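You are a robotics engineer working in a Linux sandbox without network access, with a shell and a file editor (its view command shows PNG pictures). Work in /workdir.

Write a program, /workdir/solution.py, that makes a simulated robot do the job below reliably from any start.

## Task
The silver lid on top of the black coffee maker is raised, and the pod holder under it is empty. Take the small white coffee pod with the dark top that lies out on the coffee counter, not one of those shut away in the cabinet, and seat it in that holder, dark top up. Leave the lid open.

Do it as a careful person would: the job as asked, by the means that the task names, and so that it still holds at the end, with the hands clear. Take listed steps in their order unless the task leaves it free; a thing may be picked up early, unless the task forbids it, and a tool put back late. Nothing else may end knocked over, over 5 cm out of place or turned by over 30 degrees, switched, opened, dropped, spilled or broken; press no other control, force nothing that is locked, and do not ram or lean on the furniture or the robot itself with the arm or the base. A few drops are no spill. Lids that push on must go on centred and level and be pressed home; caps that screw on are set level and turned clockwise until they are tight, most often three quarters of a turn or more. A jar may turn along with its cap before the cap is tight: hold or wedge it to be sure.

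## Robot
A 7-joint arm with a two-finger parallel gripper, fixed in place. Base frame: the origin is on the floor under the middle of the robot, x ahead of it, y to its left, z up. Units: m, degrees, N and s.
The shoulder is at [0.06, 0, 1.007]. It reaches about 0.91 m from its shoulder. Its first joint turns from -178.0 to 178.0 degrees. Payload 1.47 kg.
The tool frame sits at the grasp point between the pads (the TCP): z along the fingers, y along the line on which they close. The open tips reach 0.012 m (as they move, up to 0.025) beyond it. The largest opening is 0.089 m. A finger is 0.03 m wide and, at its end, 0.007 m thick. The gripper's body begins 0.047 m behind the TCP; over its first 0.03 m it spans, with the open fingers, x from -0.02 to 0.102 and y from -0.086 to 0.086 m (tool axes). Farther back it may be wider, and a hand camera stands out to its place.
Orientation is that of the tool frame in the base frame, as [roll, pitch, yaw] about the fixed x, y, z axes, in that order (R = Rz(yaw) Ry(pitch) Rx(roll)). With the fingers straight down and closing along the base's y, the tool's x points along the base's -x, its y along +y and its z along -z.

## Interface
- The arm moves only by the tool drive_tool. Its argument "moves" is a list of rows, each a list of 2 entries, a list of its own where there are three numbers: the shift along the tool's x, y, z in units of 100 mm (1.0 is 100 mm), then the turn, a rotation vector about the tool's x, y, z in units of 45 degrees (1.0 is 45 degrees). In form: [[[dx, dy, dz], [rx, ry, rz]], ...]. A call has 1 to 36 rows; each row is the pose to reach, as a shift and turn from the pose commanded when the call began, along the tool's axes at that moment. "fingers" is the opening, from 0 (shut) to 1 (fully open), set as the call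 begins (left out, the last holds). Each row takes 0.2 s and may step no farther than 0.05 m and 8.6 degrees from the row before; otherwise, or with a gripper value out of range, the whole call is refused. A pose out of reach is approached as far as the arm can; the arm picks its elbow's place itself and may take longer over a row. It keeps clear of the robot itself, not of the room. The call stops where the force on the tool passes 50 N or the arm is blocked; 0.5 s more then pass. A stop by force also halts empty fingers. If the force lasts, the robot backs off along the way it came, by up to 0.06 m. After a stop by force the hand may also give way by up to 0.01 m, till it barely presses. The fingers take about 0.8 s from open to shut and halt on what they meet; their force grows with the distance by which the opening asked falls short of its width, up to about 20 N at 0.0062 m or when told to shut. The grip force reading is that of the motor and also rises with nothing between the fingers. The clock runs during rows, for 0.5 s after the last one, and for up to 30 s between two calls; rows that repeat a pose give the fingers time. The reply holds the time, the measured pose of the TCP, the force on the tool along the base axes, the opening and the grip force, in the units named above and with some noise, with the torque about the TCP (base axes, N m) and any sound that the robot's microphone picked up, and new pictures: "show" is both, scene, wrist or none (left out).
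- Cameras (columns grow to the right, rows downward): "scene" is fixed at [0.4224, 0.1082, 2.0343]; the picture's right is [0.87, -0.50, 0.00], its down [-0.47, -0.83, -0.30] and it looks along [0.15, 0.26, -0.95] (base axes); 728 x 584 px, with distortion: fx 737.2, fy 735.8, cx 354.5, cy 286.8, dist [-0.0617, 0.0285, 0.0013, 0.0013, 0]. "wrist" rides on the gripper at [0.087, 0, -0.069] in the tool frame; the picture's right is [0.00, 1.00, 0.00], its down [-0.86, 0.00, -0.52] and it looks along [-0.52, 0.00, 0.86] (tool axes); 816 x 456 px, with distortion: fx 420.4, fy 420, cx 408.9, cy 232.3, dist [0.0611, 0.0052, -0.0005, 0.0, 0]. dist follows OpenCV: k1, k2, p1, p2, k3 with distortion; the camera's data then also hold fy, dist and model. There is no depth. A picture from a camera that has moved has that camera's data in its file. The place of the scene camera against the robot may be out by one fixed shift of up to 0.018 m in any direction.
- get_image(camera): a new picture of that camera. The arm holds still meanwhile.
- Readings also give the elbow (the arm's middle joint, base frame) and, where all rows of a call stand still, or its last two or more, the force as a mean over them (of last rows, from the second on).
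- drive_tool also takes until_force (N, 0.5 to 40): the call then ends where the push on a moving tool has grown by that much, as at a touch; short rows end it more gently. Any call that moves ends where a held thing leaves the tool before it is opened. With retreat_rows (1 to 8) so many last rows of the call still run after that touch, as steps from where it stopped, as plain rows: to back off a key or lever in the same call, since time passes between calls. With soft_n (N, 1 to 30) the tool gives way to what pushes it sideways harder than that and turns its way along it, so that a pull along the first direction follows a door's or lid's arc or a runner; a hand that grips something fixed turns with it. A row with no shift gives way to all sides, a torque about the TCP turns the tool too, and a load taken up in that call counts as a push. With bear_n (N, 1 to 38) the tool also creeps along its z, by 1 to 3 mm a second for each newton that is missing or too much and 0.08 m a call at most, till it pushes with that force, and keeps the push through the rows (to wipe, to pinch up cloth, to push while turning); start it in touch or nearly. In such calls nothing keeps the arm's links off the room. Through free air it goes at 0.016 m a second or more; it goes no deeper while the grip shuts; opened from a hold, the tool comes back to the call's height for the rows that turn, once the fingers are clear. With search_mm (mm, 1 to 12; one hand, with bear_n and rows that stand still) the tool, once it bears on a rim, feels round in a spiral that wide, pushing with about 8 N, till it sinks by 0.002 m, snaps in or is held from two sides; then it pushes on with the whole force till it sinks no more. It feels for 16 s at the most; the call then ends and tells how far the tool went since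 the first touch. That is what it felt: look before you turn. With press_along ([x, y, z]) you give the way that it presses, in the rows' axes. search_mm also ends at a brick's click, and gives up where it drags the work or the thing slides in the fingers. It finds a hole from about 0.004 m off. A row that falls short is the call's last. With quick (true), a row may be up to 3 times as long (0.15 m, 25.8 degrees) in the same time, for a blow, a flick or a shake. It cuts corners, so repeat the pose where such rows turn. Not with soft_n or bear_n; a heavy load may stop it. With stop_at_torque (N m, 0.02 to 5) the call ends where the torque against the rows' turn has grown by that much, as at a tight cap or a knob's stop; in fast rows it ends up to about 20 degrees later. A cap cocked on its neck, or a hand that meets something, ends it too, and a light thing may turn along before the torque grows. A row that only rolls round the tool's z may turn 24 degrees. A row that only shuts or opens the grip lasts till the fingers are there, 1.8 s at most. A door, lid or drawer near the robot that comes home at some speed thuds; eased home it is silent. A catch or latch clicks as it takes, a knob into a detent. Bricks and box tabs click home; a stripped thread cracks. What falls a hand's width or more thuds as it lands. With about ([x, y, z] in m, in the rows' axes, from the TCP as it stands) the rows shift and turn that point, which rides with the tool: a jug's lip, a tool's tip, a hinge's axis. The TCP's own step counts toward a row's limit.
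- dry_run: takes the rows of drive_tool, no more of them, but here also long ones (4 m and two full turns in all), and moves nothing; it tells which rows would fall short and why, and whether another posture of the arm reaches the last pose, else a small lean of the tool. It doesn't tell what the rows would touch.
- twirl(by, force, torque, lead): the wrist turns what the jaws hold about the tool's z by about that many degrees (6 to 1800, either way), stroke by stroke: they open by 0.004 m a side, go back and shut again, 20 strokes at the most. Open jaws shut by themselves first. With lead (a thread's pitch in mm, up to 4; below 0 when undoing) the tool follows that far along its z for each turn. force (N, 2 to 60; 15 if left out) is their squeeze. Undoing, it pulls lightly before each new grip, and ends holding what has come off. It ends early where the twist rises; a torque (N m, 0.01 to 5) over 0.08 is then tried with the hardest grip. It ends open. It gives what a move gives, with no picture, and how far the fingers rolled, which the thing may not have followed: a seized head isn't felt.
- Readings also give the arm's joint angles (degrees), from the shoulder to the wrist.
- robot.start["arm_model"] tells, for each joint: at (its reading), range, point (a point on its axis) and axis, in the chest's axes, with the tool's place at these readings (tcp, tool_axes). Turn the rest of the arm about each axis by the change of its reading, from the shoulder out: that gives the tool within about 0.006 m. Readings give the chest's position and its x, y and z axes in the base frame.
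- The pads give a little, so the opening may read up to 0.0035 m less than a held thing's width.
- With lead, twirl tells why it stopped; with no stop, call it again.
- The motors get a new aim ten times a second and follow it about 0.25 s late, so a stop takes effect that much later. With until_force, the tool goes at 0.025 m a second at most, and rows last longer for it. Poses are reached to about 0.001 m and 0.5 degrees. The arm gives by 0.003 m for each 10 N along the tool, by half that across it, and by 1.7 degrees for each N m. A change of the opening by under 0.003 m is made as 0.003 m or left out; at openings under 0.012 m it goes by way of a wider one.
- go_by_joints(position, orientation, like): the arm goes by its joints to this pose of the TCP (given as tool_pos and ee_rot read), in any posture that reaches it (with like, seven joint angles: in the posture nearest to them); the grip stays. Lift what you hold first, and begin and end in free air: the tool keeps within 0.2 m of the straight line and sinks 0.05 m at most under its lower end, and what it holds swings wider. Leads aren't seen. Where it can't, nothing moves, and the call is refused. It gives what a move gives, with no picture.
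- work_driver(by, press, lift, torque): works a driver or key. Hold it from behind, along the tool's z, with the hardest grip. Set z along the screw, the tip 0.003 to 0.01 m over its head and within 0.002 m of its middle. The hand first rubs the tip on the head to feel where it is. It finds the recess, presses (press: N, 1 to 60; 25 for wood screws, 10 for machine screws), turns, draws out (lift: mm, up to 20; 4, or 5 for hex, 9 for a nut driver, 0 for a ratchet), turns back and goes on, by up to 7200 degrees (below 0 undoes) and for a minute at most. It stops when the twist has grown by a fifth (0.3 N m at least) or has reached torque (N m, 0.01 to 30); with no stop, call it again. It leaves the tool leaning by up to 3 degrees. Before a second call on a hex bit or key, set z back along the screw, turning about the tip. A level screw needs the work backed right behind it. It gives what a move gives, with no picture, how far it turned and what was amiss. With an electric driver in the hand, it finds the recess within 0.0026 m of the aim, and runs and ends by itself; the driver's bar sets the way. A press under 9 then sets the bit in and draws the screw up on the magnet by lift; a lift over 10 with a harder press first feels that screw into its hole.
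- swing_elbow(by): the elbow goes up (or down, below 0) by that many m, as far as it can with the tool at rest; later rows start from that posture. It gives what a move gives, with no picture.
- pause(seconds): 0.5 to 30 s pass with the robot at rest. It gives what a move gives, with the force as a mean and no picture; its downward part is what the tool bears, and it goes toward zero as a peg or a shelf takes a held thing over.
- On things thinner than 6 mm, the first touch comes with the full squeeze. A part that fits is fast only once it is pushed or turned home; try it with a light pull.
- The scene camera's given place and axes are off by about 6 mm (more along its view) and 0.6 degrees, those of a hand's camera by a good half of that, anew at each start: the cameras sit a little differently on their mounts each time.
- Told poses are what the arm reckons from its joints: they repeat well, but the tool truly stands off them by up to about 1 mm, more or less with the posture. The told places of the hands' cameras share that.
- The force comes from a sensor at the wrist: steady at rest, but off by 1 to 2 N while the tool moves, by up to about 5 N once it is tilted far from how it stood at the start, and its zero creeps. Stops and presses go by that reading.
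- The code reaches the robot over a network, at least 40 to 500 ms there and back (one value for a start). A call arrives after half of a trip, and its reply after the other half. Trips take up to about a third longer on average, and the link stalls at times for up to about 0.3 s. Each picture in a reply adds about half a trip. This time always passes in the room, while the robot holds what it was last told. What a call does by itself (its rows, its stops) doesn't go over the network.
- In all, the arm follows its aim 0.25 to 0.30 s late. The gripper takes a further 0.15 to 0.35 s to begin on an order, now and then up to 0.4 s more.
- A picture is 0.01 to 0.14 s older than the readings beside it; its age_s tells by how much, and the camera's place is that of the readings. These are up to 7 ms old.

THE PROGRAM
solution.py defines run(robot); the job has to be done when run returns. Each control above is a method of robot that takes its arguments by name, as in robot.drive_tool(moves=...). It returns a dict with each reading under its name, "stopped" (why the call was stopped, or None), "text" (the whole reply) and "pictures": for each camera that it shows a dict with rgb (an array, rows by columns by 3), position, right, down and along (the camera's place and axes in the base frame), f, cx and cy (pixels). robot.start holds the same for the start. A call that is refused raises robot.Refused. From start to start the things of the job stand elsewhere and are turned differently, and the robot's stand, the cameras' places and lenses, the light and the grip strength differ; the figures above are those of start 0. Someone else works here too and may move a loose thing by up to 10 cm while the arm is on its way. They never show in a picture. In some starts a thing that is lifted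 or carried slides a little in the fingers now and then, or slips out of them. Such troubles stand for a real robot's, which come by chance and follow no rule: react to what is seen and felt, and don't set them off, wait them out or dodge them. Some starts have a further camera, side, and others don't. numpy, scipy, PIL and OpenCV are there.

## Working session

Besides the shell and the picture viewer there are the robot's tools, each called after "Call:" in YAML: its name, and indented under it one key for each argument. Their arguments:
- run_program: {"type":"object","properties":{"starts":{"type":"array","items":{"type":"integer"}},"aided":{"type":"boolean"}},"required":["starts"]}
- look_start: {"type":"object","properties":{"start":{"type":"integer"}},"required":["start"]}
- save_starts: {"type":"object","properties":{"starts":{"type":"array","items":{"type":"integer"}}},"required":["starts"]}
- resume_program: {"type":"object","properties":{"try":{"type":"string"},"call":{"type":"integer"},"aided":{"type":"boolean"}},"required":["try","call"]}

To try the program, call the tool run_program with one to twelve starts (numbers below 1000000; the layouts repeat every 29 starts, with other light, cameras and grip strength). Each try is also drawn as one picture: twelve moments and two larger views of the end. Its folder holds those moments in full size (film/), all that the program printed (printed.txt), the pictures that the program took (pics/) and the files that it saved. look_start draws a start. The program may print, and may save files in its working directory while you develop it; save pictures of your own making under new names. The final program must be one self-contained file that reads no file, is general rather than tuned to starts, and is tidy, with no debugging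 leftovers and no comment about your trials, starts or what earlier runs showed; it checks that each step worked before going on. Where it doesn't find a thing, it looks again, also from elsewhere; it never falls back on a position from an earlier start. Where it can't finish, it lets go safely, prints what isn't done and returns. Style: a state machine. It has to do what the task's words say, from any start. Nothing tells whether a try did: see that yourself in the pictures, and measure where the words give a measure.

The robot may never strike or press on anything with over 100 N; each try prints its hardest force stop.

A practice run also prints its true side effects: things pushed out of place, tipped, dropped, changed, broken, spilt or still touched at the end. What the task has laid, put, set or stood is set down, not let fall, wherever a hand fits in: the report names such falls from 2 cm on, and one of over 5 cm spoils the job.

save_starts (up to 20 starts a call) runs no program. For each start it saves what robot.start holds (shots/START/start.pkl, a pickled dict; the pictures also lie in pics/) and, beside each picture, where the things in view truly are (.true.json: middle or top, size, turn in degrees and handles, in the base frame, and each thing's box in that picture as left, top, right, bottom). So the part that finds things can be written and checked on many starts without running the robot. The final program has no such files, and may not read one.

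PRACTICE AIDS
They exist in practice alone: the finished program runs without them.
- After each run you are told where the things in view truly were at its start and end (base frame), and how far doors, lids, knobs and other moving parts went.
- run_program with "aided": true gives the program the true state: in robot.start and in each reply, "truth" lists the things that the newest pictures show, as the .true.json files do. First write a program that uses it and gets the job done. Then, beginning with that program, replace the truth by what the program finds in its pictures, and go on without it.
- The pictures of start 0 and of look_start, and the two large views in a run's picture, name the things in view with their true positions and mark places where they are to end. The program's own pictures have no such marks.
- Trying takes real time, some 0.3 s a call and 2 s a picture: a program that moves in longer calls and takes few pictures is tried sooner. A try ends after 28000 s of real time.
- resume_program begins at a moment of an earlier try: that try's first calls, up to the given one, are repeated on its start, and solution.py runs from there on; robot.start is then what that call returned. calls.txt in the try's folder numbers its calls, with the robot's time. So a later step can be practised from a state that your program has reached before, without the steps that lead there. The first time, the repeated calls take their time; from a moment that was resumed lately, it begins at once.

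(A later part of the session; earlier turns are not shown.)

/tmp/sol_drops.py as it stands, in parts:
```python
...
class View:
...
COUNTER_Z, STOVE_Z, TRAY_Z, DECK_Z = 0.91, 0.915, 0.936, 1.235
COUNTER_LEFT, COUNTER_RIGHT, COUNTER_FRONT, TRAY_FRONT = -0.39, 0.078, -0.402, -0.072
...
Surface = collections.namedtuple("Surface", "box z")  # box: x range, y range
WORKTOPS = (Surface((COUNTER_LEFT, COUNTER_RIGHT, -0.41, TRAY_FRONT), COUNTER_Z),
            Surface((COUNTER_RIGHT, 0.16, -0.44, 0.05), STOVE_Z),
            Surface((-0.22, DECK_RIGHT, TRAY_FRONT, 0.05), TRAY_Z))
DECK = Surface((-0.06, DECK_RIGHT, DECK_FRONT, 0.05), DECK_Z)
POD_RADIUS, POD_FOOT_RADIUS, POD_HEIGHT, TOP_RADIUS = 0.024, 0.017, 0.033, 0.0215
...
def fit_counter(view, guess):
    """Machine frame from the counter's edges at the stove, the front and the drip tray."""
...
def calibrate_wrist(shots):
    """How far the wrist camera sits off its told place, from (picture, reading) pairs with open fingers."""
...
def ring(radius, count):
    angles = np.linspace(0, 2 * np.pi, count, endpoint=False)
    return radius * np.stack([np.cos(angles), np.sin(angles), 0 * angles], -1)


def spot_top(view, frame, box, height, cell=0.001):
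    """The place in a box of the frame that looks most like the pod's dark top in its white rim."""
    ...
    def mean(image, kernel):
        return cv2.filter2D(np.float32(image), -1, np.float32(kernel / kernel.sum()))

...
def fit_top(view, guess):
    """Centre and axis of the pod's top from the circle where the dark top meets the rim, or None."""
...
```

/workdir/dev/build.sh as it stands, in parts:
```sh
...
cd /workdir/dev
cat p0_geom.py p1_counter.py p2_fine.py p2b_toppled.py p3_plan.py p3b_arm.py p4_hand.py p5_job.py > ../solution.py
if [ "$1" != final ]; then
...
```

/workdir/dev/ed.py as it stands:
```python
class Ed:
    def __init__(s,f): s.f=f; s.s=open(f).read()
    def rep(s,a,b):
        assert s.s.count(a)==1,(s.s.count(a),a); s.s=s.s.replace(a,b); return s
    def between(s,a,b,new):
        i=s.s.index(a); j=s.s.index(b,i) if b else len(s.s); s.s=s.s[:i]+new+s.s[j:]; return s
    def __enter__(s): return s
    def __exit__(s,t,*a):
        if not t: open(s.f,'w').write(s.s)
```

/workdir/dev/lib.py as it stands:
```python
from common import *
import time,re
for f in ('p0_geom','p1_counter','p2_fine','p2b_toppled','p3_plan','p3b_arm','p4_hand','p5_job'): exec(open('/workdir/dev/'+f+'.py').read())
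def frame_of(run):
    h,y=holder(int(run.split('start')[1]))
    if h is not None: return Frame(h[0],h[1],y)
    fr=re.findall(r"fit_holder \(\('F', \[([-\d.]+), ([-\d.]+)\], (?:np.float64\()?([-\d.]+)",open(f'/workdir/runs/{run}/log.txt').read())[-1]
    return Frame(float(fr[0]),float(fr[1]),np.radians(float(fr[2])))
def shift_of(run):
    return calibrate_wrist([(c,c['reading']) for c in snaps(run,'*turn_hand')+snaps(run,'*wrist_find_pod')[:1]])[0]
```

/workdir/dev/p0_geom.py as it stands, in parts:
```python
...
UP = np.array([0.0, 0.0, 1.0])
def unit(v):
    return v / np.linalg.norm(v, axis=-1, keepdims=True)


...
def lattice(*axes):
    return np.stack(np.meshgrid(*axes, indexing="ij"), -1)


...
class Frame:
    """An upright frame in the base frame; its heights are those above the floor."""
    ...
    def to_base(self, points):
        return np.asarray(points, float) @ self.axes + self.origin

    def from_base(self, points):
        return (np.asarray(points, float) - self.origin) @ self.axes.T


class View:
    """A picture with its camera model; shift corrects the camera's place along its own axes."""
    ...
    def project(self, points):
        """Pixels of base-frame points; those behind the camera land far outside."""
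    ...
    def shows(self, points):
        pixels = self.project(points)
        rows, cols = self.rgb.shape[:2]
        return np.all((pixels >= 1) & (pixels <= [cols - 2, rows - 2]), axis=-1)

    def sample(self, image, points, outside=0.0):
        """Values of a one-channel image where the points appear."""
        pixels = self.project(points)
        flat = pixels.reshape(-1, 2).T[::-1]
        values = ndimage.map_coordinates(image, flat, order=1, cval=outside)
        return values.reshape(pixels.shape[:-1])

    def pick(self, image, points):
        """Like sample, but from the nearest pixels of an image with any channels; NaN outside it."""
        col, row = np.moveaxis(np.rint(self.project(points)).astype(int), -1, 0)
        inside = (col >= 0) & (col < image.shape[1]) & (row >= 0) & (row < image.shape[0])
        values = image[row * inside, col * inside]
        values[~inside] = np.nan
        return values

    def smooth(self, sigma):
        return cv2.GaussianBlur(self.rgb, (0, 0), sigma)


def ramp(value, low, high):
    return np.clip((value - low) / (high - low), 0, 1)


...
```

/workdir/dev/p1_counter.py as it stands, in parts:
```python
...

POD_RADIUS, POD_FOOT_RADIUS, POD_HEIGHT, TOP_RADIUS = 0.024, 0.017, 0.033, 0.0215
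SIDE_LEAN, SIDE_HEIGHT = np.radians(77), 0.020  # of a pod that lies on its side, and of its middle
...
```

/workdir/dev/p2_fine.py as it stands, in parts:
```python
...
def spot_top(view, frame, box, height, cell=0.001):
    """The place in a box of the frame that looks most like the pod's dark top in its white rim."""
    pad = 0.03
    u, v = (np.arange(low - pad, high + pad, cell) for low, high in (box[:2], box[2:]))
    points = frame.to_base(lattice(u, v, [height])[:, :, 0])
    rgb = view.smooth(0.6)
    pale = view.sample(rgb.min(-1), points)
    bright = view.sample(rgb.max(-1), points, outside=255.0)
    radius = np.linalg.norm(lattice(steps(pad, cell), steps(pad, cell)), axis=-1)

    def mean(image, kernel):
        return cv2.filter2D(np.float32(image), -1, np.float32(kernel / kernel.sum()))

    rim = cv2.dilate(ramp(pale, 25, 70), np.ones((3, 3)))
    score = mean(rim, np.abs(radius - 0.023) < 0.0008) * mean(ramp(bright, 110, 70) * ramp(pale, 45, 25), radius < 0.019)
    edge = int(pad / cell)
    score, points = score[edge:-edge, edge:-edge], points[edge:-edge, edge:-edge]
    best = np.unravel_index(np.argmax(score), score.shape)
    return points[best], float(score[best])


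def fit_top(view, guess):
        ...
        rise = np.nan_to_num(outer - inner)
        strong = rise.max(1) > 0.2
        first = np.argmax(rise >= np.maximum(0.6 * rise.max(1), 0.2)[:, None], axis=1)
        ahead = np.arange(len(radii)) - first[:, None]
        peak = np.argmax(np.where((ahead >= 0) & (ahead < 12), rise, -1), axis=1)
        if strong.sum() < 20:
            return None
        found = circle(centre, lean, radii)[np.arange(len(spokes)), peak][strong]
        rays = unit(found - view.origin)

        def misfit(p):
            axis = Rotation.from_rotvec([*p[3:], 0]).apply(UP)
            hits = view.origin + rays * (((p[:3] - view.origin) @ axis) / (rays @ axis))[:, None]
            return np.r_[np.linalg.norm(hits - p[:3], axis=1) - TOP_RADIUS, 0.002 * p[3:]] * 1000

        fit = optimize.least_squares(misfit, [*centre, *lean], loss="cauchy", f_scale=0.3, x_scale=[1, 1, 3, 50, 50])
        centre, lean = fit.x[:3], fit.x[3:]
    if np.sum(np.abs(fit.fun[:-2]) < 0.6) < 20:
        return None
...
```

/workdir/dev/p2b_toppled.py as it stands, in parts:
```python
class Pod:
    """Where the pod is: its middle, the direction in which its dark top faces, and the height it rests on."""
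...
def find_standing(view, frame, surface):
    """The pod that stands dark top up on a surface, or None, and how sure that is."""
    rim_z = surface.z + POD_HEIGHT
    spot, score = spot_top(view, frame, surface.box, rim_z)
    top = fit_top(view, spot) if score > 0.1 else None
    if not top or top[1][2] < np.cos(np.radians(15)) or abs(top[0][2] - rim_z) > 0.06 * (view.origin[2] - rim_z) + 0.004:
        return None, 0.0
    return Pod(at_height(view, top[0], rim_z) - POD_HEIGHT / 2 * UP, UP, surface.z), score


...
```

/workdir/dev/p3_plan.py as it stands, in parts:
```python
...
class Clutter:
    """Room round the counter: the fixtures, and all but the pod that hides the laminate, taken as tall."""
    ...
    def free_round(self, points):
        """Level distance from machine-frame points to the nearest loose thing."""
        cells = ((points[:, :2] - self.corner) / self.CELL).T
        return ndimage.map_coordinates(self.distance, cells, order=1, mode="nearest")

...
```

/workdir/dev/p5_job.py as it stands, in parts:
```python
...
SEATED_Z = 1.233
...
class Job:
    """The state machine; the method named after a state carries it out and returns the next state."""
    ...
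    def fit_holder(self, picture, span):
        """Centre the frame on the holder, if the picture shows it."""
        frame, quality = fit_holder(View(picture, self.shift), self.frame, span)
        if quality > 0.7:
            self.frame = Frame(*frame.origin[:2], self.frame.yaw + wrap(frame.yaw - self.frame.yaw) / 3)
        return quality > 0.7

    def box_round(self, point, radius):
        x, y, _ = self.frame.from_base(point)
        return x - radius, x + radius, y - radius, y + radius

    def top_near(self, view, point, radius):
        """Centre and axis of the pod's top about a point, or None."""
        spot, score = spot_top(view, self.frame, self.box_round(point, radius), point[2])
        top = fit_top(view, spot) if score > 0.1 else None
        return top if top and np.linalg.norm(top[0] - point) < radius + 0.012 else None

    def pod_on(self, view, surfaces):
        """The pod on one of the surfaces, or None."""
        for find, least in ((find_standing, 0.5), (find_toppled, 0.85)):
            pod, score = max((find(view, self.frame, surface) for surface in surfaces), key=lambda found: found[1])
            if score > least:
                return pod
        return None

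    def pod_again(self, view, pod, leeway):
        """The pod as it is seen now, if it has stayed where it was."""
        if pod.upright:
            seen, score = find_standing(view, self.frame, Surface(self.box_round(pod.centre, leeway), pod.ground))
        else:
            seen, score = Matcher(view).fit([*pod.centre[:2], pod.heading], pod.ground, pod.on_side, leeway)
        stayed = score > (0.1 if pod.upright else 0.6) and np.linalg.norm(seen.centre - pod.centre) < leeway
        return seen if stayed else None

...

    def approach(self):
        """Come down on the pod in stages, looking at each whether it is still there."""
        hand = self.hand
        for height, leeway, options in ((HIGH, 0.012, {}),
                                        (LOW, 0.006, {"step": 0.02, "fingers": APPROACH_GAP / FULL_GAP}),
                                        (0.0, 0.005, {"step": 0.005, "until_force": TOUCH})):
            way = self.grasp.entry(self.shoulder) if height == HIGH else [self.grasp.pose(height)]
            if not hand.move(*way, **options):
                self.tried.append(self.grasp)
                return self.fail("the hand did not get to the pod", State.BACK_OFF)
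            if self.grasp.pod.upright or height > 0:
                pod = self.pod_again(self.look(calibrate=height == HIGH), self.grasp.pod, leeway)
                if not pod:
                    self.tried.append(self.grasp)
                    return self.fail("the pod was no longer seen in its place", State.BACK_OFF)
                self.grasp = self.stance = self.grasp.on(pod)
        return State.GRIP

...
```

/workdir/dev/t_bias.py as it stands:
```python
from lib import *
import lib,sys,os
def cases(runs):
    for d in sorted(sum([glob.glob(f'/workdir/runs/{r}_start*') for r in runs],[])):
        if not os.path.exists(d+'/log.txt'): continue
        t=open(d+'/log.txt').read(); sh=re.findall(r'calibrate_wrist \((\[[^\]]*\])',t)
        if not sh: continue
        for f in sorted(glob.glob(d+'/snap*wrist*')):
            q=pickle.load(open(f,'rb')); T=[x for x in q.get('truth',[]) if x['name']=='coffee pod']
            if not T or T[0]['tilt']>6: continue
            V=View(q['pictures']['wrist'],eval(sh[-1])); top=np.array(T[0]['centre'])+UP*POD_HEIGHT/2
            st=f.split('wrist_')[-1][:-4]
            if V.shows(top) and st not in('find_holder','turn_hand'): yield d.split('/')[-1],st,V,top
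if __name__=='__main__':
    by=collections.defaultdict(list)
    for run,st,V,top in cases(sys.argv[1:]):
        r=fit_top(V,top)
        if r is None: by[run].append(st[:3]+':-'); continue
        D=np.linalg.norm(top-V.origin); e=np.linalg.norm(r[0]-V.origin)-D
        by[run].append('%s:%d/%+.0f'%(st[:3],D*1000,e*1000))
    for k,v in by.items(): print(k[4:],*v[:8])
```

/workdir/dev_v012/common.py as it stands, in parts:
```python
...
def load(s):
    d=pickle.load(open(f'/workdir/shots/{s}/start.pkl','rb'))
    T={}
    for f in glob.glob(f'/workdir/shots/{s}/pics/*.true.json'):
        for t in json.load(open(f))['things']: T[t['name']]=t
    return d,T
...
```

```bash
cd /workdir/dev && python3 - <<'E'
from ed import Ed
with Ed('p1_counter.py') as e:
    e.rep("0.024, 0.017, 0.033, 0.0215","0.024, 0.017, 0.033, 0.022")
with Ed('p2_fine.py') as e:
    e.rep("        rays = unit(found - view.origin)\n","        rays = unit(found - view.origin)\n        rays += 1.7 / view.focal[0] * unit(rays - unit(centre - view.origin))  # blur shrinks the dark top\n")
with Ed('p2b_toppled.py') as e:
    e.rep("""    if not top or top[1][2] < np.cos(np.radians(15)) or abs(top[0][2] - rim_z) > 0.06 * (view.origin[2] - rim_z) + 0.004:
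""","""    leeway = 0.12 * (view.origin[2] - rim_z) + 0.002
    if not top or top[1][2] < np.cos(np.radians(15)) or abs(top[0][2] - rim_z) > leeway:
""")
E
python3 t_bias.py 020 022; cat common.py | head -30
```

```text
start12 fin:331/-7 app:286/-3 app:167/-2 app:120/-1 car:120/-1 ins:120/-1 ver:202/-2
start25 fin:449/-2 fin:- fin:397/+1 app:292/-0 app:168/+1 app:120/+1 car:119/+1 ins:119/+0
start27 fin:359/-3 app:287/+1 app:167/+1 app:120/+0 car:119/+1 ins:119/+0 ver:202/+0
start9 fin:358/+1 app:289/+1 app:170/+0 app:123/-0 car:122/-1 ins:125/-0 ver:204/-0
start40 fin:386/+4 app:285/+1 app:168/-1 app:122/-1 car:129/-2 ins:128/-1 ver:202/-1
start42 fin:401/+6 fin:390/+5 fin:377/+7 fin:416/+1
start43 fin:380/-6 app:293/-2 app:174/-1 app:128/-1 car:126/-1 ins:126/-1 ver:209/-3
start44 fin:349/+2 app:295/+3 app:176/+0 app:130/+0 car:127/+1 ins:127/+0 ver:211/+0
start46 fin:453/-6 app:282/-1 app:164/-0 app:118/-0 car:117/-1 ins:117/-0 ver:198/-0
start47 fin:397/+6 fin:286/+2 app:291/+6 app:171/+1 app:124/-0 car:124/+0 ins:124/-0 ver:206/+2
start48 fin:333/+4 app:284/+5 app:164/+0 app:119/-0 car:118/-1 ins:118/-1 ver:200/+1
start49 fin:360/-5 app:295/-5 app:176/-1 app:131/-1 car:129/-1 ins:129/-0 ver:211/-2
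start51 fin:438/-6 app:281/-1 app:161/-1 app:114/-1 car:118/-1 ins:118/+0 ver:198/-1
start52 fin:388/-7 app:294/-3 app:172/-0 app:124/+0 car:129/-0 ins:128/+0 ver:209/-1
start53 fin:438/+7 fin:- fin:406/+0 fin:392/+9 fin:435/+4
start55 fin:334/+5 app:291/+6 app:173/+1 app:125/+0 car:125/-0 ins:126/-1 ver:209/+1
import pickle,json,glob,numpy as np,cv2
def load(s):
    d=pickle.load(open(f'/workdir/shots/{s}/start.pkl','rb'))
    T={}
    for f in glob.glob(f'/workdir/shots/{s}/pics/*.true.json'):
        for t in json.load(open(f))['things']: T[t['name']]=t
    return d,T
def holder(s):
    for k in (s,s%29,s%29+29,s%29+58):
        try:
            d,T=load(k)
        except Exception: continue
        if 'pod holder' in T: return np.array(T['pod holder']['top']),np.radians(T['pod holder']['yaw'])
    return None,None
def Rz(a): return np.array([[np.cos(a),-np.sin(a),0],[np.sin(a),np.cos(a),0],[0,0,1]])
def project(c,P):
    P=np.asarray(P,float); d=P-np.asarray(c['position'])
    z=d@np.asarray(c['along']); x=d@np.asarray(c['right'])/z; y=d@np.asarray(c['down'])/z
    k1,k2,p1,p2,k3=c['dist'] if 'dist' in c and c['dist'] is not None else (0,0,0,0,0)
    r=x*x+y*y; g=1+r*(k1+r*(k2+r*k3))
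    xd=x*g+2*p1*x*y+p2*(r+2*x*x); yd=y*g+p1*(r+2*y*y)+2*p2*x*y
    return np.stack([c['f']*xd+c['cx'],c.get('fy',c['f'])*yd+c['cy']],-1),z
def ortho(c,h,yaw,z,ur,vr,res):
    u,v=np.meshgrid(np.arange(*ur,res),np.arange(vr[1],vr[0],-res))
    P=np.stack([u,v,0*u],-1)@Rz(yaw).T+np.array([h[0],h[1],z])
    px,_=project(c,P)
    return cv2.remap(c['rgb'],px[...,0].astype('f4'),px[...,1].astype('f4'),cv2.INTER_CUBIC)
def grid(im,ur,vr,res,step=.05):
    im=im.copy()
    for u in np.arange(np.ceil(ur[0]/step)*step,ur[1],step):
```

```bash
cd /workdir/dev && cat > t_deg.py <<'E'
from lib import *
import lib,sys,os
rng=np.random.default_rng(0)
def blur(a,s): return cv2.GaussianBlur(a,(0,0),s)
DEG={'none':lambda a:a,'blur':lambda a:blur(a,1.3),'dark':lambda a:a*.65,'bright':lambda a:a*1.35,'warm':lambda a:a*[1.08,1,.86],'cool':lambda a:a*[.9,1,1.14],
     'green':lambda a:a*[.95,1.08,.95],'noise':lambda a:a+rng.normal(0,6,a.shape),'dbw':lambda a:blur(a,1.0)*.75*[1.05,1,.9],'haze':lambda a:a*.92+14}
def deg(p,k):
    q=dict(p); q['rgb']=np.clip(DEG[k](np.float32(p['rgb'])),0,255).round(); return q
def one(a):
    d,k=a; run=d.split('/')[-1]; F=frame_of(run); out={}
    S=[(f.split('wrist_')[-1][:-4],pickle.load(open(f,'rb'))) for f in sorted(glob.glob(d+'/snap*wrist*'))]
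    P=lambda q:deg(q['pictures']['wrist'],k)
    first=[x for x in S if x[0]=='turn_hand'][:1]+[x for x in S if x[0]=='find_pod'][:1]+[x for x in S if x[0]=='approach'][:1]
    s0,_=calibrate_wrist([(q['pictures']['wrist'],q['reading']) for _,q in first])
    s1,ql=calibrate_wrist([(P(q),q['reading']) for _,q in first]); out['cal_q']=ql; out['cal_err']=-np.linalg.norm(s1-s0)*1000
    G=Frame(*(F.origin[:2]+[.012,-.01]),F.yaw+.03)
    f,ql=fit_counter(View(P(first[0][1]),s1),G); out['cnt_q']=ql; out['cnt_err']=-np.linalg.norm(f.origin-F.origin)*1000
    H=[q for n,q in S if n=='find_holder']
    f,ql=fit_holder(View(P(H[0]),s1),f,.036); out['hold_q']=ql
    f,ql=fit_holder(View(P(H[-1]),s1),f,.006); out['hold2_q']=ql; out['hold_err']=-np.linalg.norm(f.origin-F.origin)*1000
    J=Job.__new__(Job); J.frame=F; seen=set()
    def put(n,v): out[n]=min(out.get(n,9e9),v)
    for n,q in S:
        T=[x for x in q.get('truth',[]) if x['name']=='coffee pod']
        if not T or T[0]['tilt']>6: continue
        c=np.array(T[0]['centre']); V=View(P(q),s1); top=c+UP*POD_HEIGHT/2
        if n=='find_pod' and n not in seen:
            pod,sc=find_standing(V,F,WORKTOPS[0] if F.from_base(c)[0]<COUNTER_RIGHT else WORKTOPS[1]); put('find',sc if pod and np.linalg.norm(pod.centre-c)<.01 else 0)
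            C=Clutter([V],F,Pod(c,UP,COUNTER_Z)); g=lattice(np.arange(-.10,.04,.005),np.arange(-.37,-.11,.005),[0]).reshape(-1,3); out['free']=np.mean(C.free_round(g)>0)
        elif n=='approach':
            pod,sc=find_standing(V,F,Surface(J.box_round(c,.006),COUNTER_Z)); put('app',sc); put('app_err',-1000*np.linalg.norm(pod.centre-c) if pod else -99)
        elif n in('carry','insert','verify'):
            t=J.top_near(V,top,.01); put(n[:3]+'_err',-1000*np.linalg.norm(t[0]-top) if t else -99); put(n[:3]+'_tilt',-np.degrees(np.arccos(t[1][2])) if t else -99)
        seen.add(n)
    return run,k,out
if __name__=='__main__':
    from multiprocessing import Pool
    ks=os.environ.get('K',','.join(DEG)).split(',')
    ds=[d for d in sorted(sum([glob.glob(f'/workdir/runs/{r}_start*') for r in sys.argv[1:]],[])) if glob.glob(d+'/snap*find_pod*')]
    with Pool(2) as p: R=p.map(one,[(d,k) for k in ks for d in ds])
    pickle.dump(R,open('/tmp/deg.pkl','wb')); names=list(dict.fromkeys(n for r in R for n in r[2]))
    print('%-9s'%'',*['%12s'%k for k in ks])
    for n in names:
        row=[]
        for k in ks:
            v=[r[2][n] for r in R if r[1]==k and n in r[2]]; row.append('%12s'%(('%.1f/%.1f'%(-min(v),-np.median(v))) if 'err' in n or 'tilt' in n else '%.2f/%.2f'%(min(v),np.median(v))))
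        print('%-9s'%n,*row)
E
time OMP_NUM_THREADS=1 python3 t_deg.py 020 022
```

```text
                  none         blur         dark       bright         warm         cool        green        noise          dbw         haze
cal_q        0.54/0.66    0.52/0.63    0.52/0.64    0.55/0.67    0.55/0.66    0.53/0.65    0.54/0.66    0.54/0.66    0.52/0.63    0.49/0.62
cal_err       0.0/-0.0      0.4/0.2     0.4/-0.0     0.4/-0.0     0.4/-0.0      0.2/0.0     0.2/-0.0     0.6/-0.0      0.4/0.1      0.4/0.1
cnt_q        0.59/0.64    0.57/0.62    0.33/0.57    0.50/0.60    0.53/0.63    0.42/0.57    0.35/0.56    0.59/0.64    0.54/0.67    0.51/0.61
cnt_err       12.8/4.0     13.5/4.5     12.7/2.9     15.0/8.0     10.5/3.7     12.8/4.3     12.0/4.2     12.8/3.9      7.8/3.3     13.5/6.3
hold_q       1.04/1.10    0.94/0.99    1.01/1.06    1.06/1.13    1.04/1.11    1.04/1.10    1.04/1.10    1.01/1.05    0.95/1.00    0.77/0.82
hold2_q      0.94/1.00    0.89/0.96    0.89/0.95    0.97/1.03    0.94/1.00    0.94/1.00    0.94/1.00    0.89/0.96    0.87/0.95    0.67/0.75
hold_err       2.6/0.9      2.4/0.9      2.5/1.0      2.6/0.8      2.6/0.8      2.5/0.9      2.6/0.9      2.5/1.0      2.4/1.0      2.3/1.0
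find         1.00/1.00    0.89/1.00    0.85/1.00    1.00/1.00    1.00/1.00    1.00/1.00    1.00/1.00    1.00/1.00    0.69/0.94    0.99/1.00
free         1.00/1.00    1.00/1.00    1.00/1.00    0.86/1.00    1.00/1.00    1.00/1.00    0.88/1.00    1.00/1.00    1.00/1.00    1.00/1.00
app          0.39/0.72    0.37/0.68    0.19/0.51    0.55/0.85    0.32/0.63    0.44/0.78    0.00/0.68    0.40/0.73    0.19/0.51    0.52/0.82
app_err        2.4/1.1      2.4/1.2      2.4/1.1      2.4/1.1      2.4/1.1      2.4/1.1     99.0/1.5      2.4/1.2      2.3/1.2      2.3/1.1
car_err        2.0/0.9      2.2/1.1     99.0/0.9      2.0/0.9      2.0/0.9      1.9/0.8      2.0/0.9      2.2/0.9     99.0/0.9      2.1/0.9
car_tilt       4.2/2.2      4.8/2.9     99.0/2.4      4.6/2.3      4.6/2.1      4.2/2.3      4.0/2.4      4.1/2.2     99.0/2.6      3.7/2.1
ins_err        1.8/0.9      1.8/0.9     99.0/1.5      1.8/0.9      1.8/1.0      1.7/0.9      1.8/0.9      1.9/0.9     99.0/1.3      1.9/1.0
ins_tilt       2.8/1.1      2.3/1.2     99.0/2.0      3.0/1.0      3.0/1.2      2.9/1.1      2.9/1.1      4.0/1.4     99.0/1.6      3.0/1.6
ver_err        3.3/1.6      4.5/2.3      3.6/1.9      3.0/1.7      3.5/1.8      3.1/1.6      3.4/1.7      3.4/1.7      2.8/1.6      4.0/2.1
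ver_tilt       1.3/0.6      1.4/0.5      1.3/0.6      1.2/0.5      1.6/0.6      1.2/0.5      1.2/0.6      1.5/0.6      1.1/0.5      1.5/0.6
real	1m37.270s
user	2m54.348s
sys	0m16.945s
```

```bash
cd /workdir/dev && python3 - <<'E'
import pickle
for r,k,o in pickle.load(open('/tmp/deg.pkl','rb')):
    b=[n for n,v in o.items() if v==-99]
    if b: print(r,k,b)
E
cat > t_levels.py <<'E'
from t_bias import *
by=collections.defaultdict(dict); tiles=collections.defaultdict(dict)
for run,st,V,top in cases(sys.argv[1:]):
    rgb=V.smooth(.6); pale=rgb.min(-1); 
    rim=np.max([V.sample(pale,top+ring(r,48)) for r in np.arange(.0205,.0255,.0005)],0); inner=np.vstack([top+ring(r,24) for r in (.005,.01,.015,.018)])
    col=np.median(V.pick(rgb,inner),0)
    _,sc=spot_top(V,Frame(0,0,0),(top[0]-.006,top[0]+.006,top[1]-.006,top[1]+.006),top[2])
    key=st[:3]
    if key in('app','ins','ver'):
        by[run][key]='%s rim %d/%d top %s %.2f'%(key,np.percentile(rim,20),np.median(rim),','.join('%d'%c for c in col),sc)
        x,y=V.project(top).astype(int); tiles[key][run]=V.rgb[max(y-100,0):max(y-100,0)+200,x-110:x+110]
for k,v in by.items(): print(k[4:],*v.values(),sep=' | ')
from PIL import Image
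rs=list(tiles['ins'])[:7]
Image.fromarray(np.vstack([np.hstack([tiles[k][r] for r in rr]) for rr in (list(tiles['ins'])[:7],list(tiles['ins'])[-7:]) for k in ('app','ins')]).astype('uint8')).save('/tmp/mv.png')
E
python3 t_levels.py 020 022
```

```text
020_start9 dark ['car_err', 'car_tilt', 'ins_err', 'ins_tilt']
022_start43 dark ['ins_err', 'ins_tilt']
022_start44 dark ['car_err', 'car_tilt', 'ins_err', 'ins_tilt']
022_start47 dark ['ins_err', 'ins_tilt']
022_start48 dark ['ins_err', 'ins_tilt']
022_start49 green ['app_err']
020_start9 dbw ['car_err', 'car_tilt', 'ins_err', 'ins_tilt']
022_start43 dbw ['ins_err', 'ins_tilt']
022_start44 dbw ['car_err', 'car_tilt', 'ins_err', 'ins_tilt']
022_start47 dbw ['ins_err', 'ins_tilt']Traceback (most recent call last):
  File "/workdir/dev/t_levels.py", line 10, in <module>
    by[run][key]='%s rim %d/%d top %s %.2f'%(key,np.percentile(rim,20),np.median(rim),','.join('%d'%c for c in col),sc)
                                                                                      ~~~~~~~~^^^^^^^^^^^^^^^^^^^^^
  File "/workdir/dev/t_levels.py", line 10, in <genexpr>
    by[run][key]='%s rim %d/%d top %s %.2f'%(key,np.percentile(rim,20),np.median(rim),','.join('%d'%c for c in col),sc)
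                                                                                               ~~~~^~
ValueError: cannot convert float NaN to integer
```

View /tmp/mv.png

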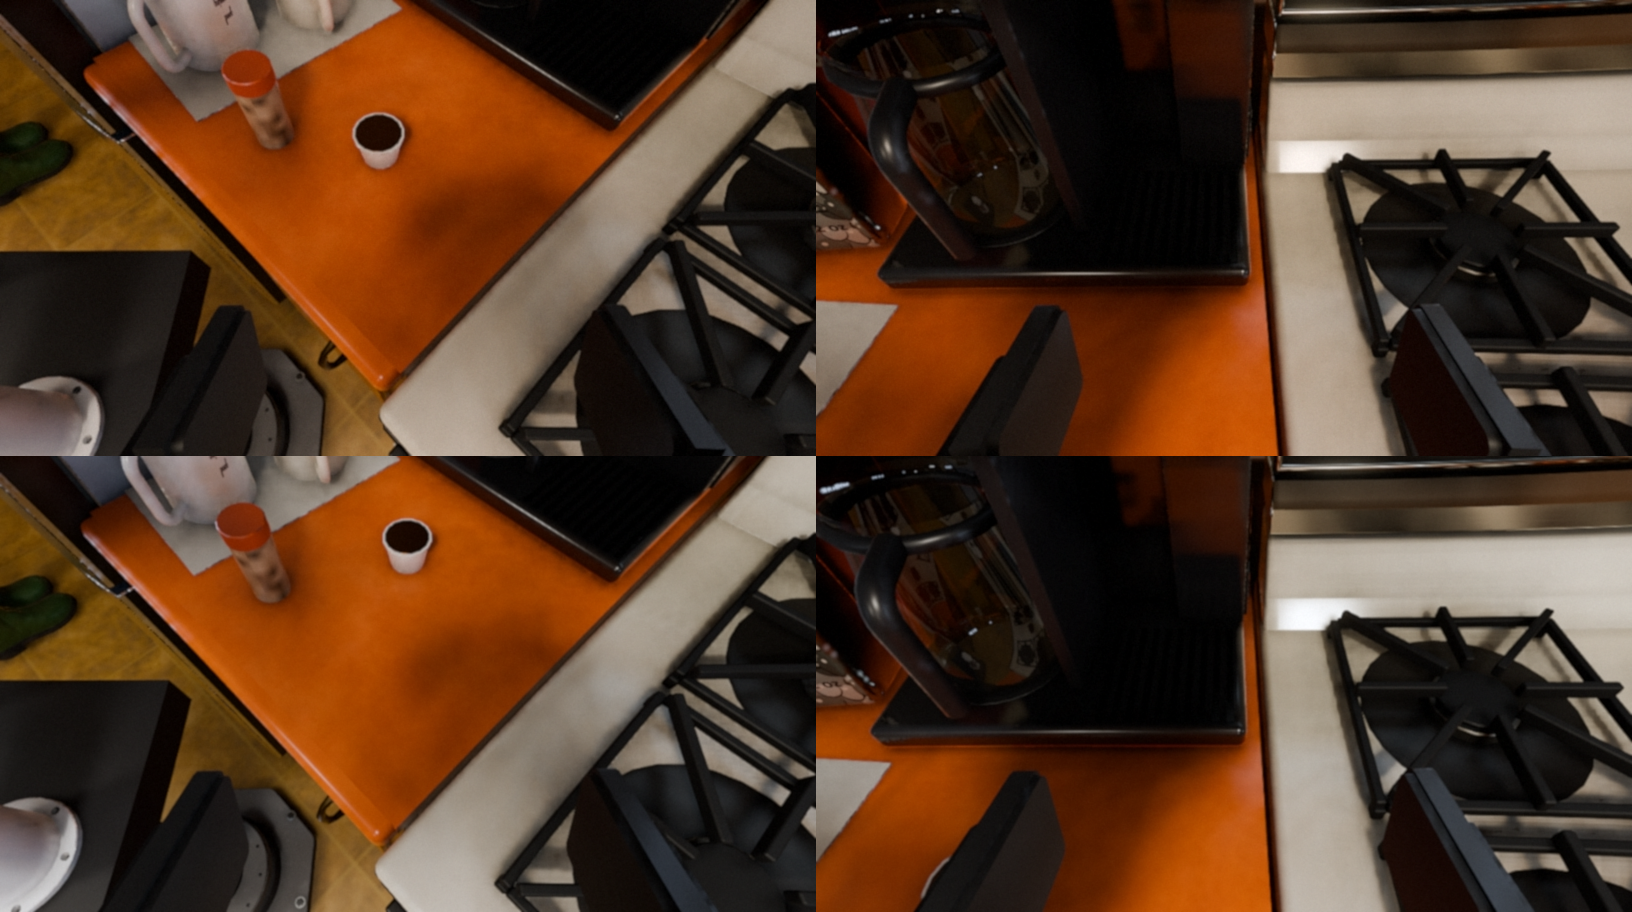

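```bash
cd /workdir/dev && sed -i 's/col=np.median/col=np.nanmedian/; s/V.rgb\[max(y-100,0):max(y-100,0)+200,x-110:x+110\]/cv2.resize(V.rgb[min(max(y-100,0),256):min(max(y-100,0),256)+200,max(x-110,0):max(x-110,0)+220],(165,150))/' t_levels.py && python3 t_levels.py 020 022
```

```text
start12 | app rim 46/74 top 23,4,0 0.79 | ins rim 15/33 top 13,2,0 0.33 | ver rim 66/75 top 24,6,0 0.95
start25 | app rim 34/58 top 9,1,0 0.67 | ins rim 17/33 top 13,2,0 0.39 | ver rim 59/78 top 23,5,0 0.92
start27 | app rim 63/72 top 19,3,0 0.94 | ins rim 20/30 top 8,1,0 0.32 | ver rim 76/88 top 24,5,0 0.99
start9 | app rim 34/51 top 13,2,0 0.58 | ins rim 6/28 top 5,1,0 0.20 | ver rim 61/71 top 17,3,0 0.93
start40 | app rim 0/38 top 17,2,0 0.39 | ins rim 0/37 top 13,1,0 0.40 | ver rim 61/82 top 21,5,0 0.95
start43 | app rim 34/65 top 15,2,0 0.71 | ins rim 22/35 top 8,1,0 0.29 | ver rim 63/73 top 22,5,0 0.95
start44 | app rim 46/59 top 19,2,0 0.75 | ins rim 17/27 top 11,1,0 0.20 | ver rim 57/74 top 27,5,0 0.89
start46 | app rim 51/62 top 19,3,0 0.74 | ins rim 22/38 top 14,2,0 0.45 | ver rim 63/82 top 21,4,0 0.95
start47 | app rim 36/58 top 16,3,0 0.69 | ins rim 24/39 top 11,1,0 0.34 | ver rim 61/89 top 23,5,0 0.93
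start48 | app rim 42/93 top 29,8,0 0.77 | ins rim 11/35 top 9,1,0 0.34 | ver rim 67/85 top 19,4,0 0.98
start49 | app rim 56/69 top 20,3,0 0.88 | ins rim 27/43 top 12,2,0 0.50 | ver rim 81/91 top 24,6,0 1.00
start51 | app rim 36/45 top 19,3,0 0.50 | ins rim 24/62 top 20,3,0 0.66 | ver rim 77/107 top 32,8,0 1.00
start52 | app rim 33/57 top 19,3,0 0.69 | ins rim 13/26 top 7,1,0 0.29 | ver rim 77/85 top 22,5,0 1.00
start55 | app rim 61/78 top 23,4,0 0.91 | ins rim 22/38 top 11,1,0 0.41 | ver rim 72/91 top 30,8,0 0.99
```

View /tmp/mv.png

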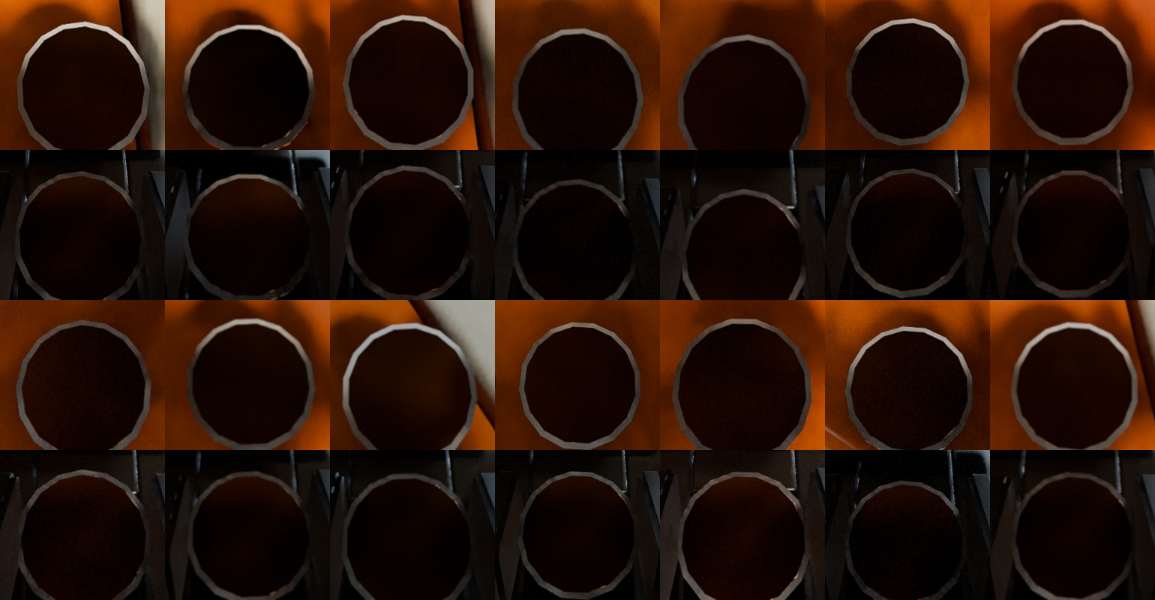

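```bash
cd /workdir/dev && python3 - <<'E'
from ed import Ed
with Ed('p2_fine.py') as e:
    e.rep("    pale = view.sample(rgb.min(-1), points)\n","    pale = np.log(np.minimum(view.sample(rgb.min(-1), points), 80) + 10)\n")
    e.between("    rim = cv2.dilate(ramp(pale","    edge = int(pad","""    rim, top = np.abs(radius - 0.023) < 0.0008, radius < 0.019
    contrast = (mean(cv2.dilate(pale, np.ones((3, 3))), rim) - mean(pale, top)) / 2
    score = contrast * mean(ramp(bright, 120, 80), top)
""")
E
sed -n '/^def spot_top/,/^def fit_top/p' p2_fine.py
cat > t_spot.py <<'E'
from t_deg import *
def one(a):
    d,k=a; run=d.split('/')[-1]; F=frame_of(run); sh=eval(re.findall(r'calibrate_wrist \((\[[^\]]*\])',open(d+'/log.txt').read())[-1]); out=[]
    J=Job.__new__(Job); J.frame=F
    for f in sorted(glob.glob(d+'/snap*wrist*')):
        n=f.split('wrist_')[-1][:-4]; q=pickle.load(open(f,'rb')); V=View(deg(q['pictures']['wrist'],k),sh); tag=run+'/'+f.split('snap_')[-1][:2]
        if 'truth' not in q: continue
        T=[x for x in q['truth'] if x['name']=='coffee pod']; c=np.array(T[0]['centre']) if T else None; up=T and T[0]['tilt']<8
        if n in('find_pod','turn_hand','find_holder'):
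            for S in WORKTOPS+(DECK,):
                pod,sc=find_standing(V,F,S)
                if pod and up and np.linalg.norm(pod.centre-c)<.015: out.append(('find+',sc,tag))
                elif pod: out.append(('find-',sc,tag))
        if n=='find_holder':
            t=J.top_near(V,F.to_base([0,0,SEATED_Z]),.006)
            if t: out.append(('empty-',t[0][2],tag))
        if up and n in('approach','carry','insert','verify') and V.shows(c+.016*UP):
            top=c+UP*POD_HEIGHT/2; out.append((n+'+',spot_top(V,F,J.box_round(top,.008),top[2])[1]*bool(J.top_near(V,top,.008)),tag))
            for off in ([.02,0,0],[-.02,0,0],[0,.03,0],[.05,0,0],[-.05,-.02,0]):
                pod,sc=find_standing(V,F,Surface(J.box_round(c+off,.006),c[2]-POD_HEIGHT/2))
                if pod and np.linalg.norm(pod.centre-c-off)<.006: out.append((n+'-',sc,tag))
    return [(n,k,s,t) for n,s,t in out]
if __name__=='__main__':
    from multiprocessing import Pool
    ks=os.environ.get('K','none,dark,bright,green,dbw,noise,haze').split(',')
    ds=[d for d in sorted(sum([glob.glob(f'/workdir/runs/{r}_start*') for r in sys.argv[1:]],[])) if glob.glob(d+'/snap*find_pod*')]
    with Pool(2) as p: R=sum(p.map(one,[(d,k) for k in ks for d in ds]),[])
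    for n in sorted({r[0] for r in R}):
        print(n,end=' ')
        for k in ks:
            v=sorted((r[2],r[3]) for r in R if r[:2]==(n,k))
            if v: w=v[0] if '+' in n else v[-1]; print('| %s n=%d %.2f(%s)/%.2f'%(k,len(v),w[0],w[1].replace('_start','s'),np.median([x[0] for x in v])),end=' ')
        print()
E
time OMP_NUM_THREADS=1 python3 t_spot.py 020 021 022
```

```text
def spot_top(view, frame, box, height, cell=0.001):
    """The place in a box of the frame that looks most like the pod's dark top in its white rim."""
    pad = 0.03
    u, v = (np.arange(low - pad, high + pad, cell) for low, high in (box[:2], box[2:]))
    points = frame.to_base(lattice(u, v, [height])[:, :, 0])
    rgb = view.smooth(0.6)
    pale = np.log(np.minimum(view.sample(rgb.min(-1), points), 80) + 10)
    bright = view.sample(rgb.max(-1), points, outside=255.0)
    radius = np.linalg.norm(lattice(steps(pad, cell), steps(pad, cell)), axis=-1)

    def mean(image, kernel):
        return cv2.filter2D(np.float32(image), -1, np.float32(kernel / kernel.sum()))

    rim, top = np.abs(radius - 0.023) < 0.0008, radius < 0.019
    contrast = (mean(cv2.dilate(pale, np.ones((3, 3))), rim) - mean(pale, top)) / 2
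    score = contrast * mean(ramp(bright, 120, 80), top)
    edge = int(pad / cell)
    score, points = score[edge:-edge, edge:-edge], points[edge:-edge, edge:-edge]
    best = np.unravel_index(np.argmax(score), score.shape)
    return points[best], float(score[best])


def fit_top(view, guess):
approach+ | none n=78 0.63(022s40/06)/1.06 | dark n=78 0.52(022s40/06)/0.97 | bright n=78 0.70(022s40/06)/1.06 | green n=78 0.61(022s40/06)/1.06 | dbw n=78 0.52(022s40/06)/0.97 | noise n=78 0.57(022s40/06)/0.99 | haze n=78 0.29(022s40/06)/0.65 
carry+ | none n=20 0.54(020s9/07)/0.74 | dark n=20 0.42(021s21/14)/0.61 | bright n=20 0.62(020s9/07)/0.84 | green n=20 0.52(020s9/07)/0.73 | dbw n=20 0.43(020s9/07)/0.61 | noise n=20 0.48(021s21/14)/0.69 | haze n=20 0.23(021s21/14)/0.43 
carry- | none n=1 0.14(022s48/07)/0.14 | noise n=1 0.16(022s48/07)/0.16 
find+ | none n=59 0.88(022s47/04)/1.07 | dark n=58 0.80(022s47/04)/1.07 | bright n=59 0.71(021s3/00)/1.06 | green n=59 0.87(022s47/04)/1.07 | dbw n=59 0.79(022s47/04)/1.03 | noise n=59 0.79(022s47/04)/0.98 | haze n=59 0.45(022s47/04)/0.65 
find- | none n=2 0.44(021s16/02)/0.43 | dark n=3 0.39(021s27/10)/0.39 | bright n=3 0.53(022s51/02)/0.50 | green n=1 0.47(022s51/02)/0.47 | noise n=3 0.47(022s51/02)/0.46 
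insert+ | none n=20 0.55(020s9/08)/0.71 | dark n=20 0.43(020s9/08)/0.56 | bright n=20 0.63(020s9/08)/0.80 | green n=20 0.53(020s9/08)/0.69 | dbw n=20 0.43(020s9/08)/0.57 | noise n=20 0.49(020s9/08)/0.65 | haze n=20 0.24(021s21/15)/0.40 
verify+ | none n=20 1.01(020s9/09)/1.04 | dark n=20 0.89(020s9/09)/0.94 | bright n=20 1.05(022s52/09)/1.07 | green n=20 1.00(020s9/09)/1.03 | dbw n=20 0.87(020s9/09)/0.92 | noise n=20 0.93(021s25/21)/0.96 | haze n=20 0.62(021s25/21)/0.64 
real	5m15.668s
user	9m50.069s
sys	0m11.662s
```

```bash
cd /workdir/dev && python3 - <<'E'
from ed import Ed
with Ed('p5_job.py') as e:
    e.rep("fit_top(view, spot) if score > 0.1 else None","fit_top(view, spot) if score > 0.2 else None")
    e.rep("((find_standing, 0.5), (find_toppled, 0.85))","((find_standing, 0.6), (find_toppled, 0.85))")
    e.rep("score > (0.1 if pod.upright else 0.6)","score > (0.2 if pod.upright else 0.6)")
with Ed('p2b_toppled.py') as e:
    e.rep("fit_top(view, spot) if score > 0.1 else None","fit_top(view, spot) if score > 0.2 else None")
E
cat t_counter.py | head -20; cat t_top2.py; cat t_false.py; ls ../shots | wc -l
```

```text
from common import *
import time
exec(open('p0_geom.py').read()); exec(open('p1_counter.py').read())
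E={}
def ev(views,h,y):
    G,sc=search_counter(views); F,q=max((fit_counter(v,G) for v in views),key=lambda f:f[1])
    return ((F.origin-h)[:2]@Rz(y)[:2,:2]*1e3).tolist()+[np.degrees(wrap(F.yaw-y)),sc,q*10]
for s in range(40):
    d,T=load(s); h,y=holder(s); out=[]
    if h is None: continue
    for cams in (['scene'],['scene','side'],['side']):
        if cams[-1] not in d['pictures']: continue
        t=time.time(); E.setdefault(str(cams),[]).append(ev([View(d['pictures'][c]) for c in cams],h,y))
print(time.time()-t)
for k,e in E.items(): print(k,np.percentile(e,[0,10,50,90,100],axis=0).T.round(1).tolist())
for s in (0,1): print(np.round(ev([View(snaps('004_start%d'%s,'*over*')[0])],*holder(s)),1))
from lib import *
import sys,re
from multiprocessing import Pool
def cases():
    for d in sorted(glob.glob('/workdir/runs/01[356]_start*')):
        run=d.split('/')[-1]; F=frame_of(run); sh=shift_of(run); last=[]
        for c in snaps(run):
            tr=[t for t in c['truth'] or [] if t['name']=='coffee pod']
            if tr and tr[0]['tilt']>40 and "find_pod" in c["file"]:
                key=(tuple(np.round(np.array(tr[0]['centre'])/.03)),tuple(np.round(np.array(c['position'])/.05)))
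                if key not in last: last.append(key); yield run,c['file'],sh,np.array(tr[0]['centre']),tr[0]['tilt']
def one(a):
    run,f,sh,p,tilt=a; F=frame_of(run); v=View(list(pickle.load(open(f,'rb'))['pictures'].values())[0],sh); q=F.from_base(p)
    g=TRAY_Z if q[2]>.945 else STOVE_Z if q[0]>.078 else COUNTER_Z
    pod,l=find_toppled(v,F,Surface((q[0]-.012,q[0]+.012,q[1]-.012,q[1]+.012),g))
    return run[4:],f.split('snap_')[1][:2],np.round(q*1000)[:2],tilt,round(l,2),pod and round(np.degrees(pod.lean)),pod and round(1000*np.linalg.norm(pod.centre-p),1)
R=[one(a) for a in cases()]
print(len(R),np.percentile([r[4] for r in R],[10,25,50]),np.percentile([r[6] or 0 for r in R],[50,90]))
for r in R:
    if r[4]<.85 or r[6]>5 or abs(r[5]-r[3])>30: print(*r)
from lib import *
R={}
for d in sorted(glob.glob('/workdir/runs/01[235]_start*')):
    run=d.split('/')[-1]; F=frame_of(run); sh=shift_of(run); last=[]
    for c in snaps(run,'*find_pod'):
        key=tuple(np.round(np.array(c['position'])/.05))
        if key in last: continue
        last.append(key); v=View(c,sh); tr=[t['centre'] for t in c['truth'] or [] if t['name']=='coffee pod']
        if not tr and last[1:]==[]: continue
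        for k,S in enumerate(WORKTOPS+(DECK,)):
            if (k==3)!=(c['position'][2]>1.4): continue
            pod,l=find_toppled(v,F,S)
            if pod and (not tr or np.linalg.norm(pod.centre-tr[0])>.03): R.setdefault(k,[]).append((round(l,2),run[4:],c['file'].split('snap_')[1][:2],bool(tr)))
for k in R: print(k,len(R[k]),sorted(R[k])[::-1][:5])
40
```

Call:
save_starts:
  starts: [100,101,102,103,104,105,106,107,108,109,110,111,112,113,114,115,116,117,118,119]

```text
shots/100: start.pkl, pics/000_scene.true.json, pics/000_wrist.true.json, pics/000_side.true.json
shots/101: start.pkl, pics/000_scene.true.json, pics/000_wrist.true.json, pics/000_side.true.json
shots/102: start.pkl, pics/000_scene.true.json, pics/000_wrist.true.json, pics/000_side.true.json
shots/103: start.pkl, pics/000_scene.true.json, pics/000_wrist.true.json, pics/000_side.true.json
shots/104: start.pkl, pics/000_scene.true.json, pics/000_wrist.true.json, pics/000_side.true.json
shots/105: start.pkl, pics/000_scene.true.json, pics/000_wrist.true.json, pics/000_side.true.json
shots/106: start.pkl, pics/000_scene.true.json, pics/000_wrist.true.json
shots/107: start.pkl, pics/000_scene.true.json, pics/000_wrist.true.json, pics/000_side.true.json
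shots/108: start.pkl, pics/000_scene.true.json, pics/000_wrist.true.json
shots/109: start.pkl, pics/000_scene.true.json, pics/000_wrist.true.json, pics/000_side.true.json
shots/110: start.pkl, pics/000_scene.true.json, pics/000_wrist.true.json, pics/000_side.true.json
shots/111: start.pkl, pics/000_scene.true.json, pics/000_wrist.true.json, pics/000_side.true.json
shots/112: start.pkl, pics/000_scene.true.json, pics/000_wrist.true.json, pics/000_side.true.json
shots/113: start.pkl, pics/000_scene.true.json, pics/000_wrist.true.json
shots/114: start.pkl, pics/000_scene.true.json, pics/000_wrist.true.json, pics/000_side.true.json
shots/115: start.pkl, pics/000_scene.true.json, pics/000_wrist.true.json, pics/000_side.true.json
shots/116: start.pkl, pics/000_scene.true.json, pics/000_wrist.true.json, pics/000_side.true.json
shots/117: start.pkl, pics/000_scene.true.json, pics/000_wrist.true.json, pics/000_side.true.json
shots/118: start.pkl, pics/000_scene.true.json, pics/000_wrist.true.json, pics/000_side.true.json
shots/119: start.pkl, pics/000_scene.true.json, pics/000_wrist.true.json, pics/000_side.true.json
```

Call:
save_starts:
  starts: [120,121,122,123,124,125,126,127,128,129,130,131,132,133,134,135,136,137,138,139]

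```text
shots/120: start.pkl, pics/000_scene.true.json, pics/000_wrist.true.json, pics/000_side.true.json
shots/121: start.pkl, pics/000_scene.true.json, pics/000_wrist.true.json, pics/000_side.true.json
shots/122: start.pkl, pics/000_scene.true.json, pics/000_wrist.true.json
shots/123: start.pkl, pics/000_scene.true.json, pics/000_wrist.true.json
shots/124: start.pkl, pics/000_scene.true.json, pics/000_wrist.true.json, pics/000_side.true.json
shots/125: start.pkl, pics/000_scene.true.json, pics/000_wrist.true.json, pics/000_side.true.json
shots/126: start.pkl, pics/000_scene.true.json, pics/000_wrist.true.json, pics/000_side.true.json
shots/127: start.pkl, pics/000_scene.true.json, pics/000_wrist.true.json, pics/000_side.true.json
shots/128: start.pkl, pics/000_scene.true.json, pics/000_wrist.true.json, pics/000_side.true.json
shots/129: start.pkl, pics/000_scene.true.json, pics/000_wrist.true.json, pics/000_side.true.json
shots/130: start.pkl, pics/000_scene.true.json, pics/000_wrist.true.json, pics/000_side.true.json
shots/131: start.pkl, pics/000_scene.true.json, pics/000_wrist.true.json, pics/000_side.true.json
shots/132: start.pkl, pics/000_scene.true.json, pics/000_wrist.true.json, pics/000_side.true.json
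shots/133: start.pkl, pics/000_scene.true.json, pics/000_wrist.true.json
shots/134: start.pkl, pics/000_scene.true.json, pics/000_wrist.true.json, pics/000_side.true.json
shots/135: start.pkl, pics/000_scene.true.json, pics/000_wrist.true.json, pics/000_side.true.json
shots/136: start.pkl, pics/000_scene.true.json, pics/000_wrist.true.json, pics/000_side.true.json
shots/137: start.pkl, pics/000_scene.true.json, pics/000_wrist.true.json, pics/000_side.true.json
shots/138: start.pkl, pics/000_scene.true.json, pics/000_wrist.true.json
shots/139: start.pkl, pics/000_scene.true.json, pics/000_wrist.true.json, pics/000_side.true.json
```

Call:
save_starts:
  starts: [140,141,142,143,144,145,146,147,148,149,150,151,152,153,154,155,156,157,158,159]

```text
shots/140: start.pkl, pics/000_scene.true.json, pics/000_wrist.true.json, pics/000_side.true.json
shots/141: start.pkl, pics/000_scene.true.json, pics/000_wrist.true.json, pics/000_side.true.json
shots/142: start.pkl, pics/000_scene.true.json, pics/000_wrist.true.json, pics/000_side.true.json
shots/143: start.pkl, pics/000_scene.true.json, pics/000_wrist.true.json, pics/000_side.true.json
shots/144: start.pkl, pics/000_scene.true.json, pics/000_wrist.true.json, pics/000_side.true.json
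shots/145: start.pkl, pics/000_scene.true.json, pics/000_wrist.true.json
shots/146: start.pkl, pics/000_scene.true.json, pics/000_wrist.true.json, pics/000_side.true.json
shots/147: start.pkl, pics/000_scene.true.json, pics/000_wrist.true.json, pics/000_side.true.json
shots/148: start.pkl, pics/000_scene.true.json, pics/000_wrist.true.json, pics/000_side.true.json
shots/149: start.pkl, pics/000_scene.true.json, pics/000_wrist.true.json, pics/000_side.true.json
shots/150: start.pkl, pics/000_scene.true.json, pics/000_wrist.true.json, pics/000_side.true.json
shots/151: start.pkl, pics/000_scene.true.json, pics/000_wrist.true.json, pics/000_side.true.json
shots/152: start.pkl, pics/000_scene.true.json, pics/000_wrist.true.json, pics/000_side.true.json
shots/153: start.pkl, pics/000_scene.true.json, pics/000_wrist.true.json, pics/000_side.true.json
shots/154: start.pkl, pics/000_scene.true.json, pics/000_wrist.true.json, pics/000_side.true.json
shots/155: start.pkl, pics/000_scene.true.json, pics/000_wrist.true.json
shots/156: start.pkl, pics/000_scene.true.json, pics/000_wrist.true.json, pics/000_side.true.json
shots/157: start.pkl, pics/000_scene.true.json, pics/000_wrist.true.json, pics/000_side.true.json
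shots/158: start.pkl, pics/000_scene.true.json, pics/000_wrist.true.json, pics/000_side.true.json
shots/159: start.pkl, pics/000_scene.true.json, pics/000_wrist.true.json, pics/000_side.true.json
```

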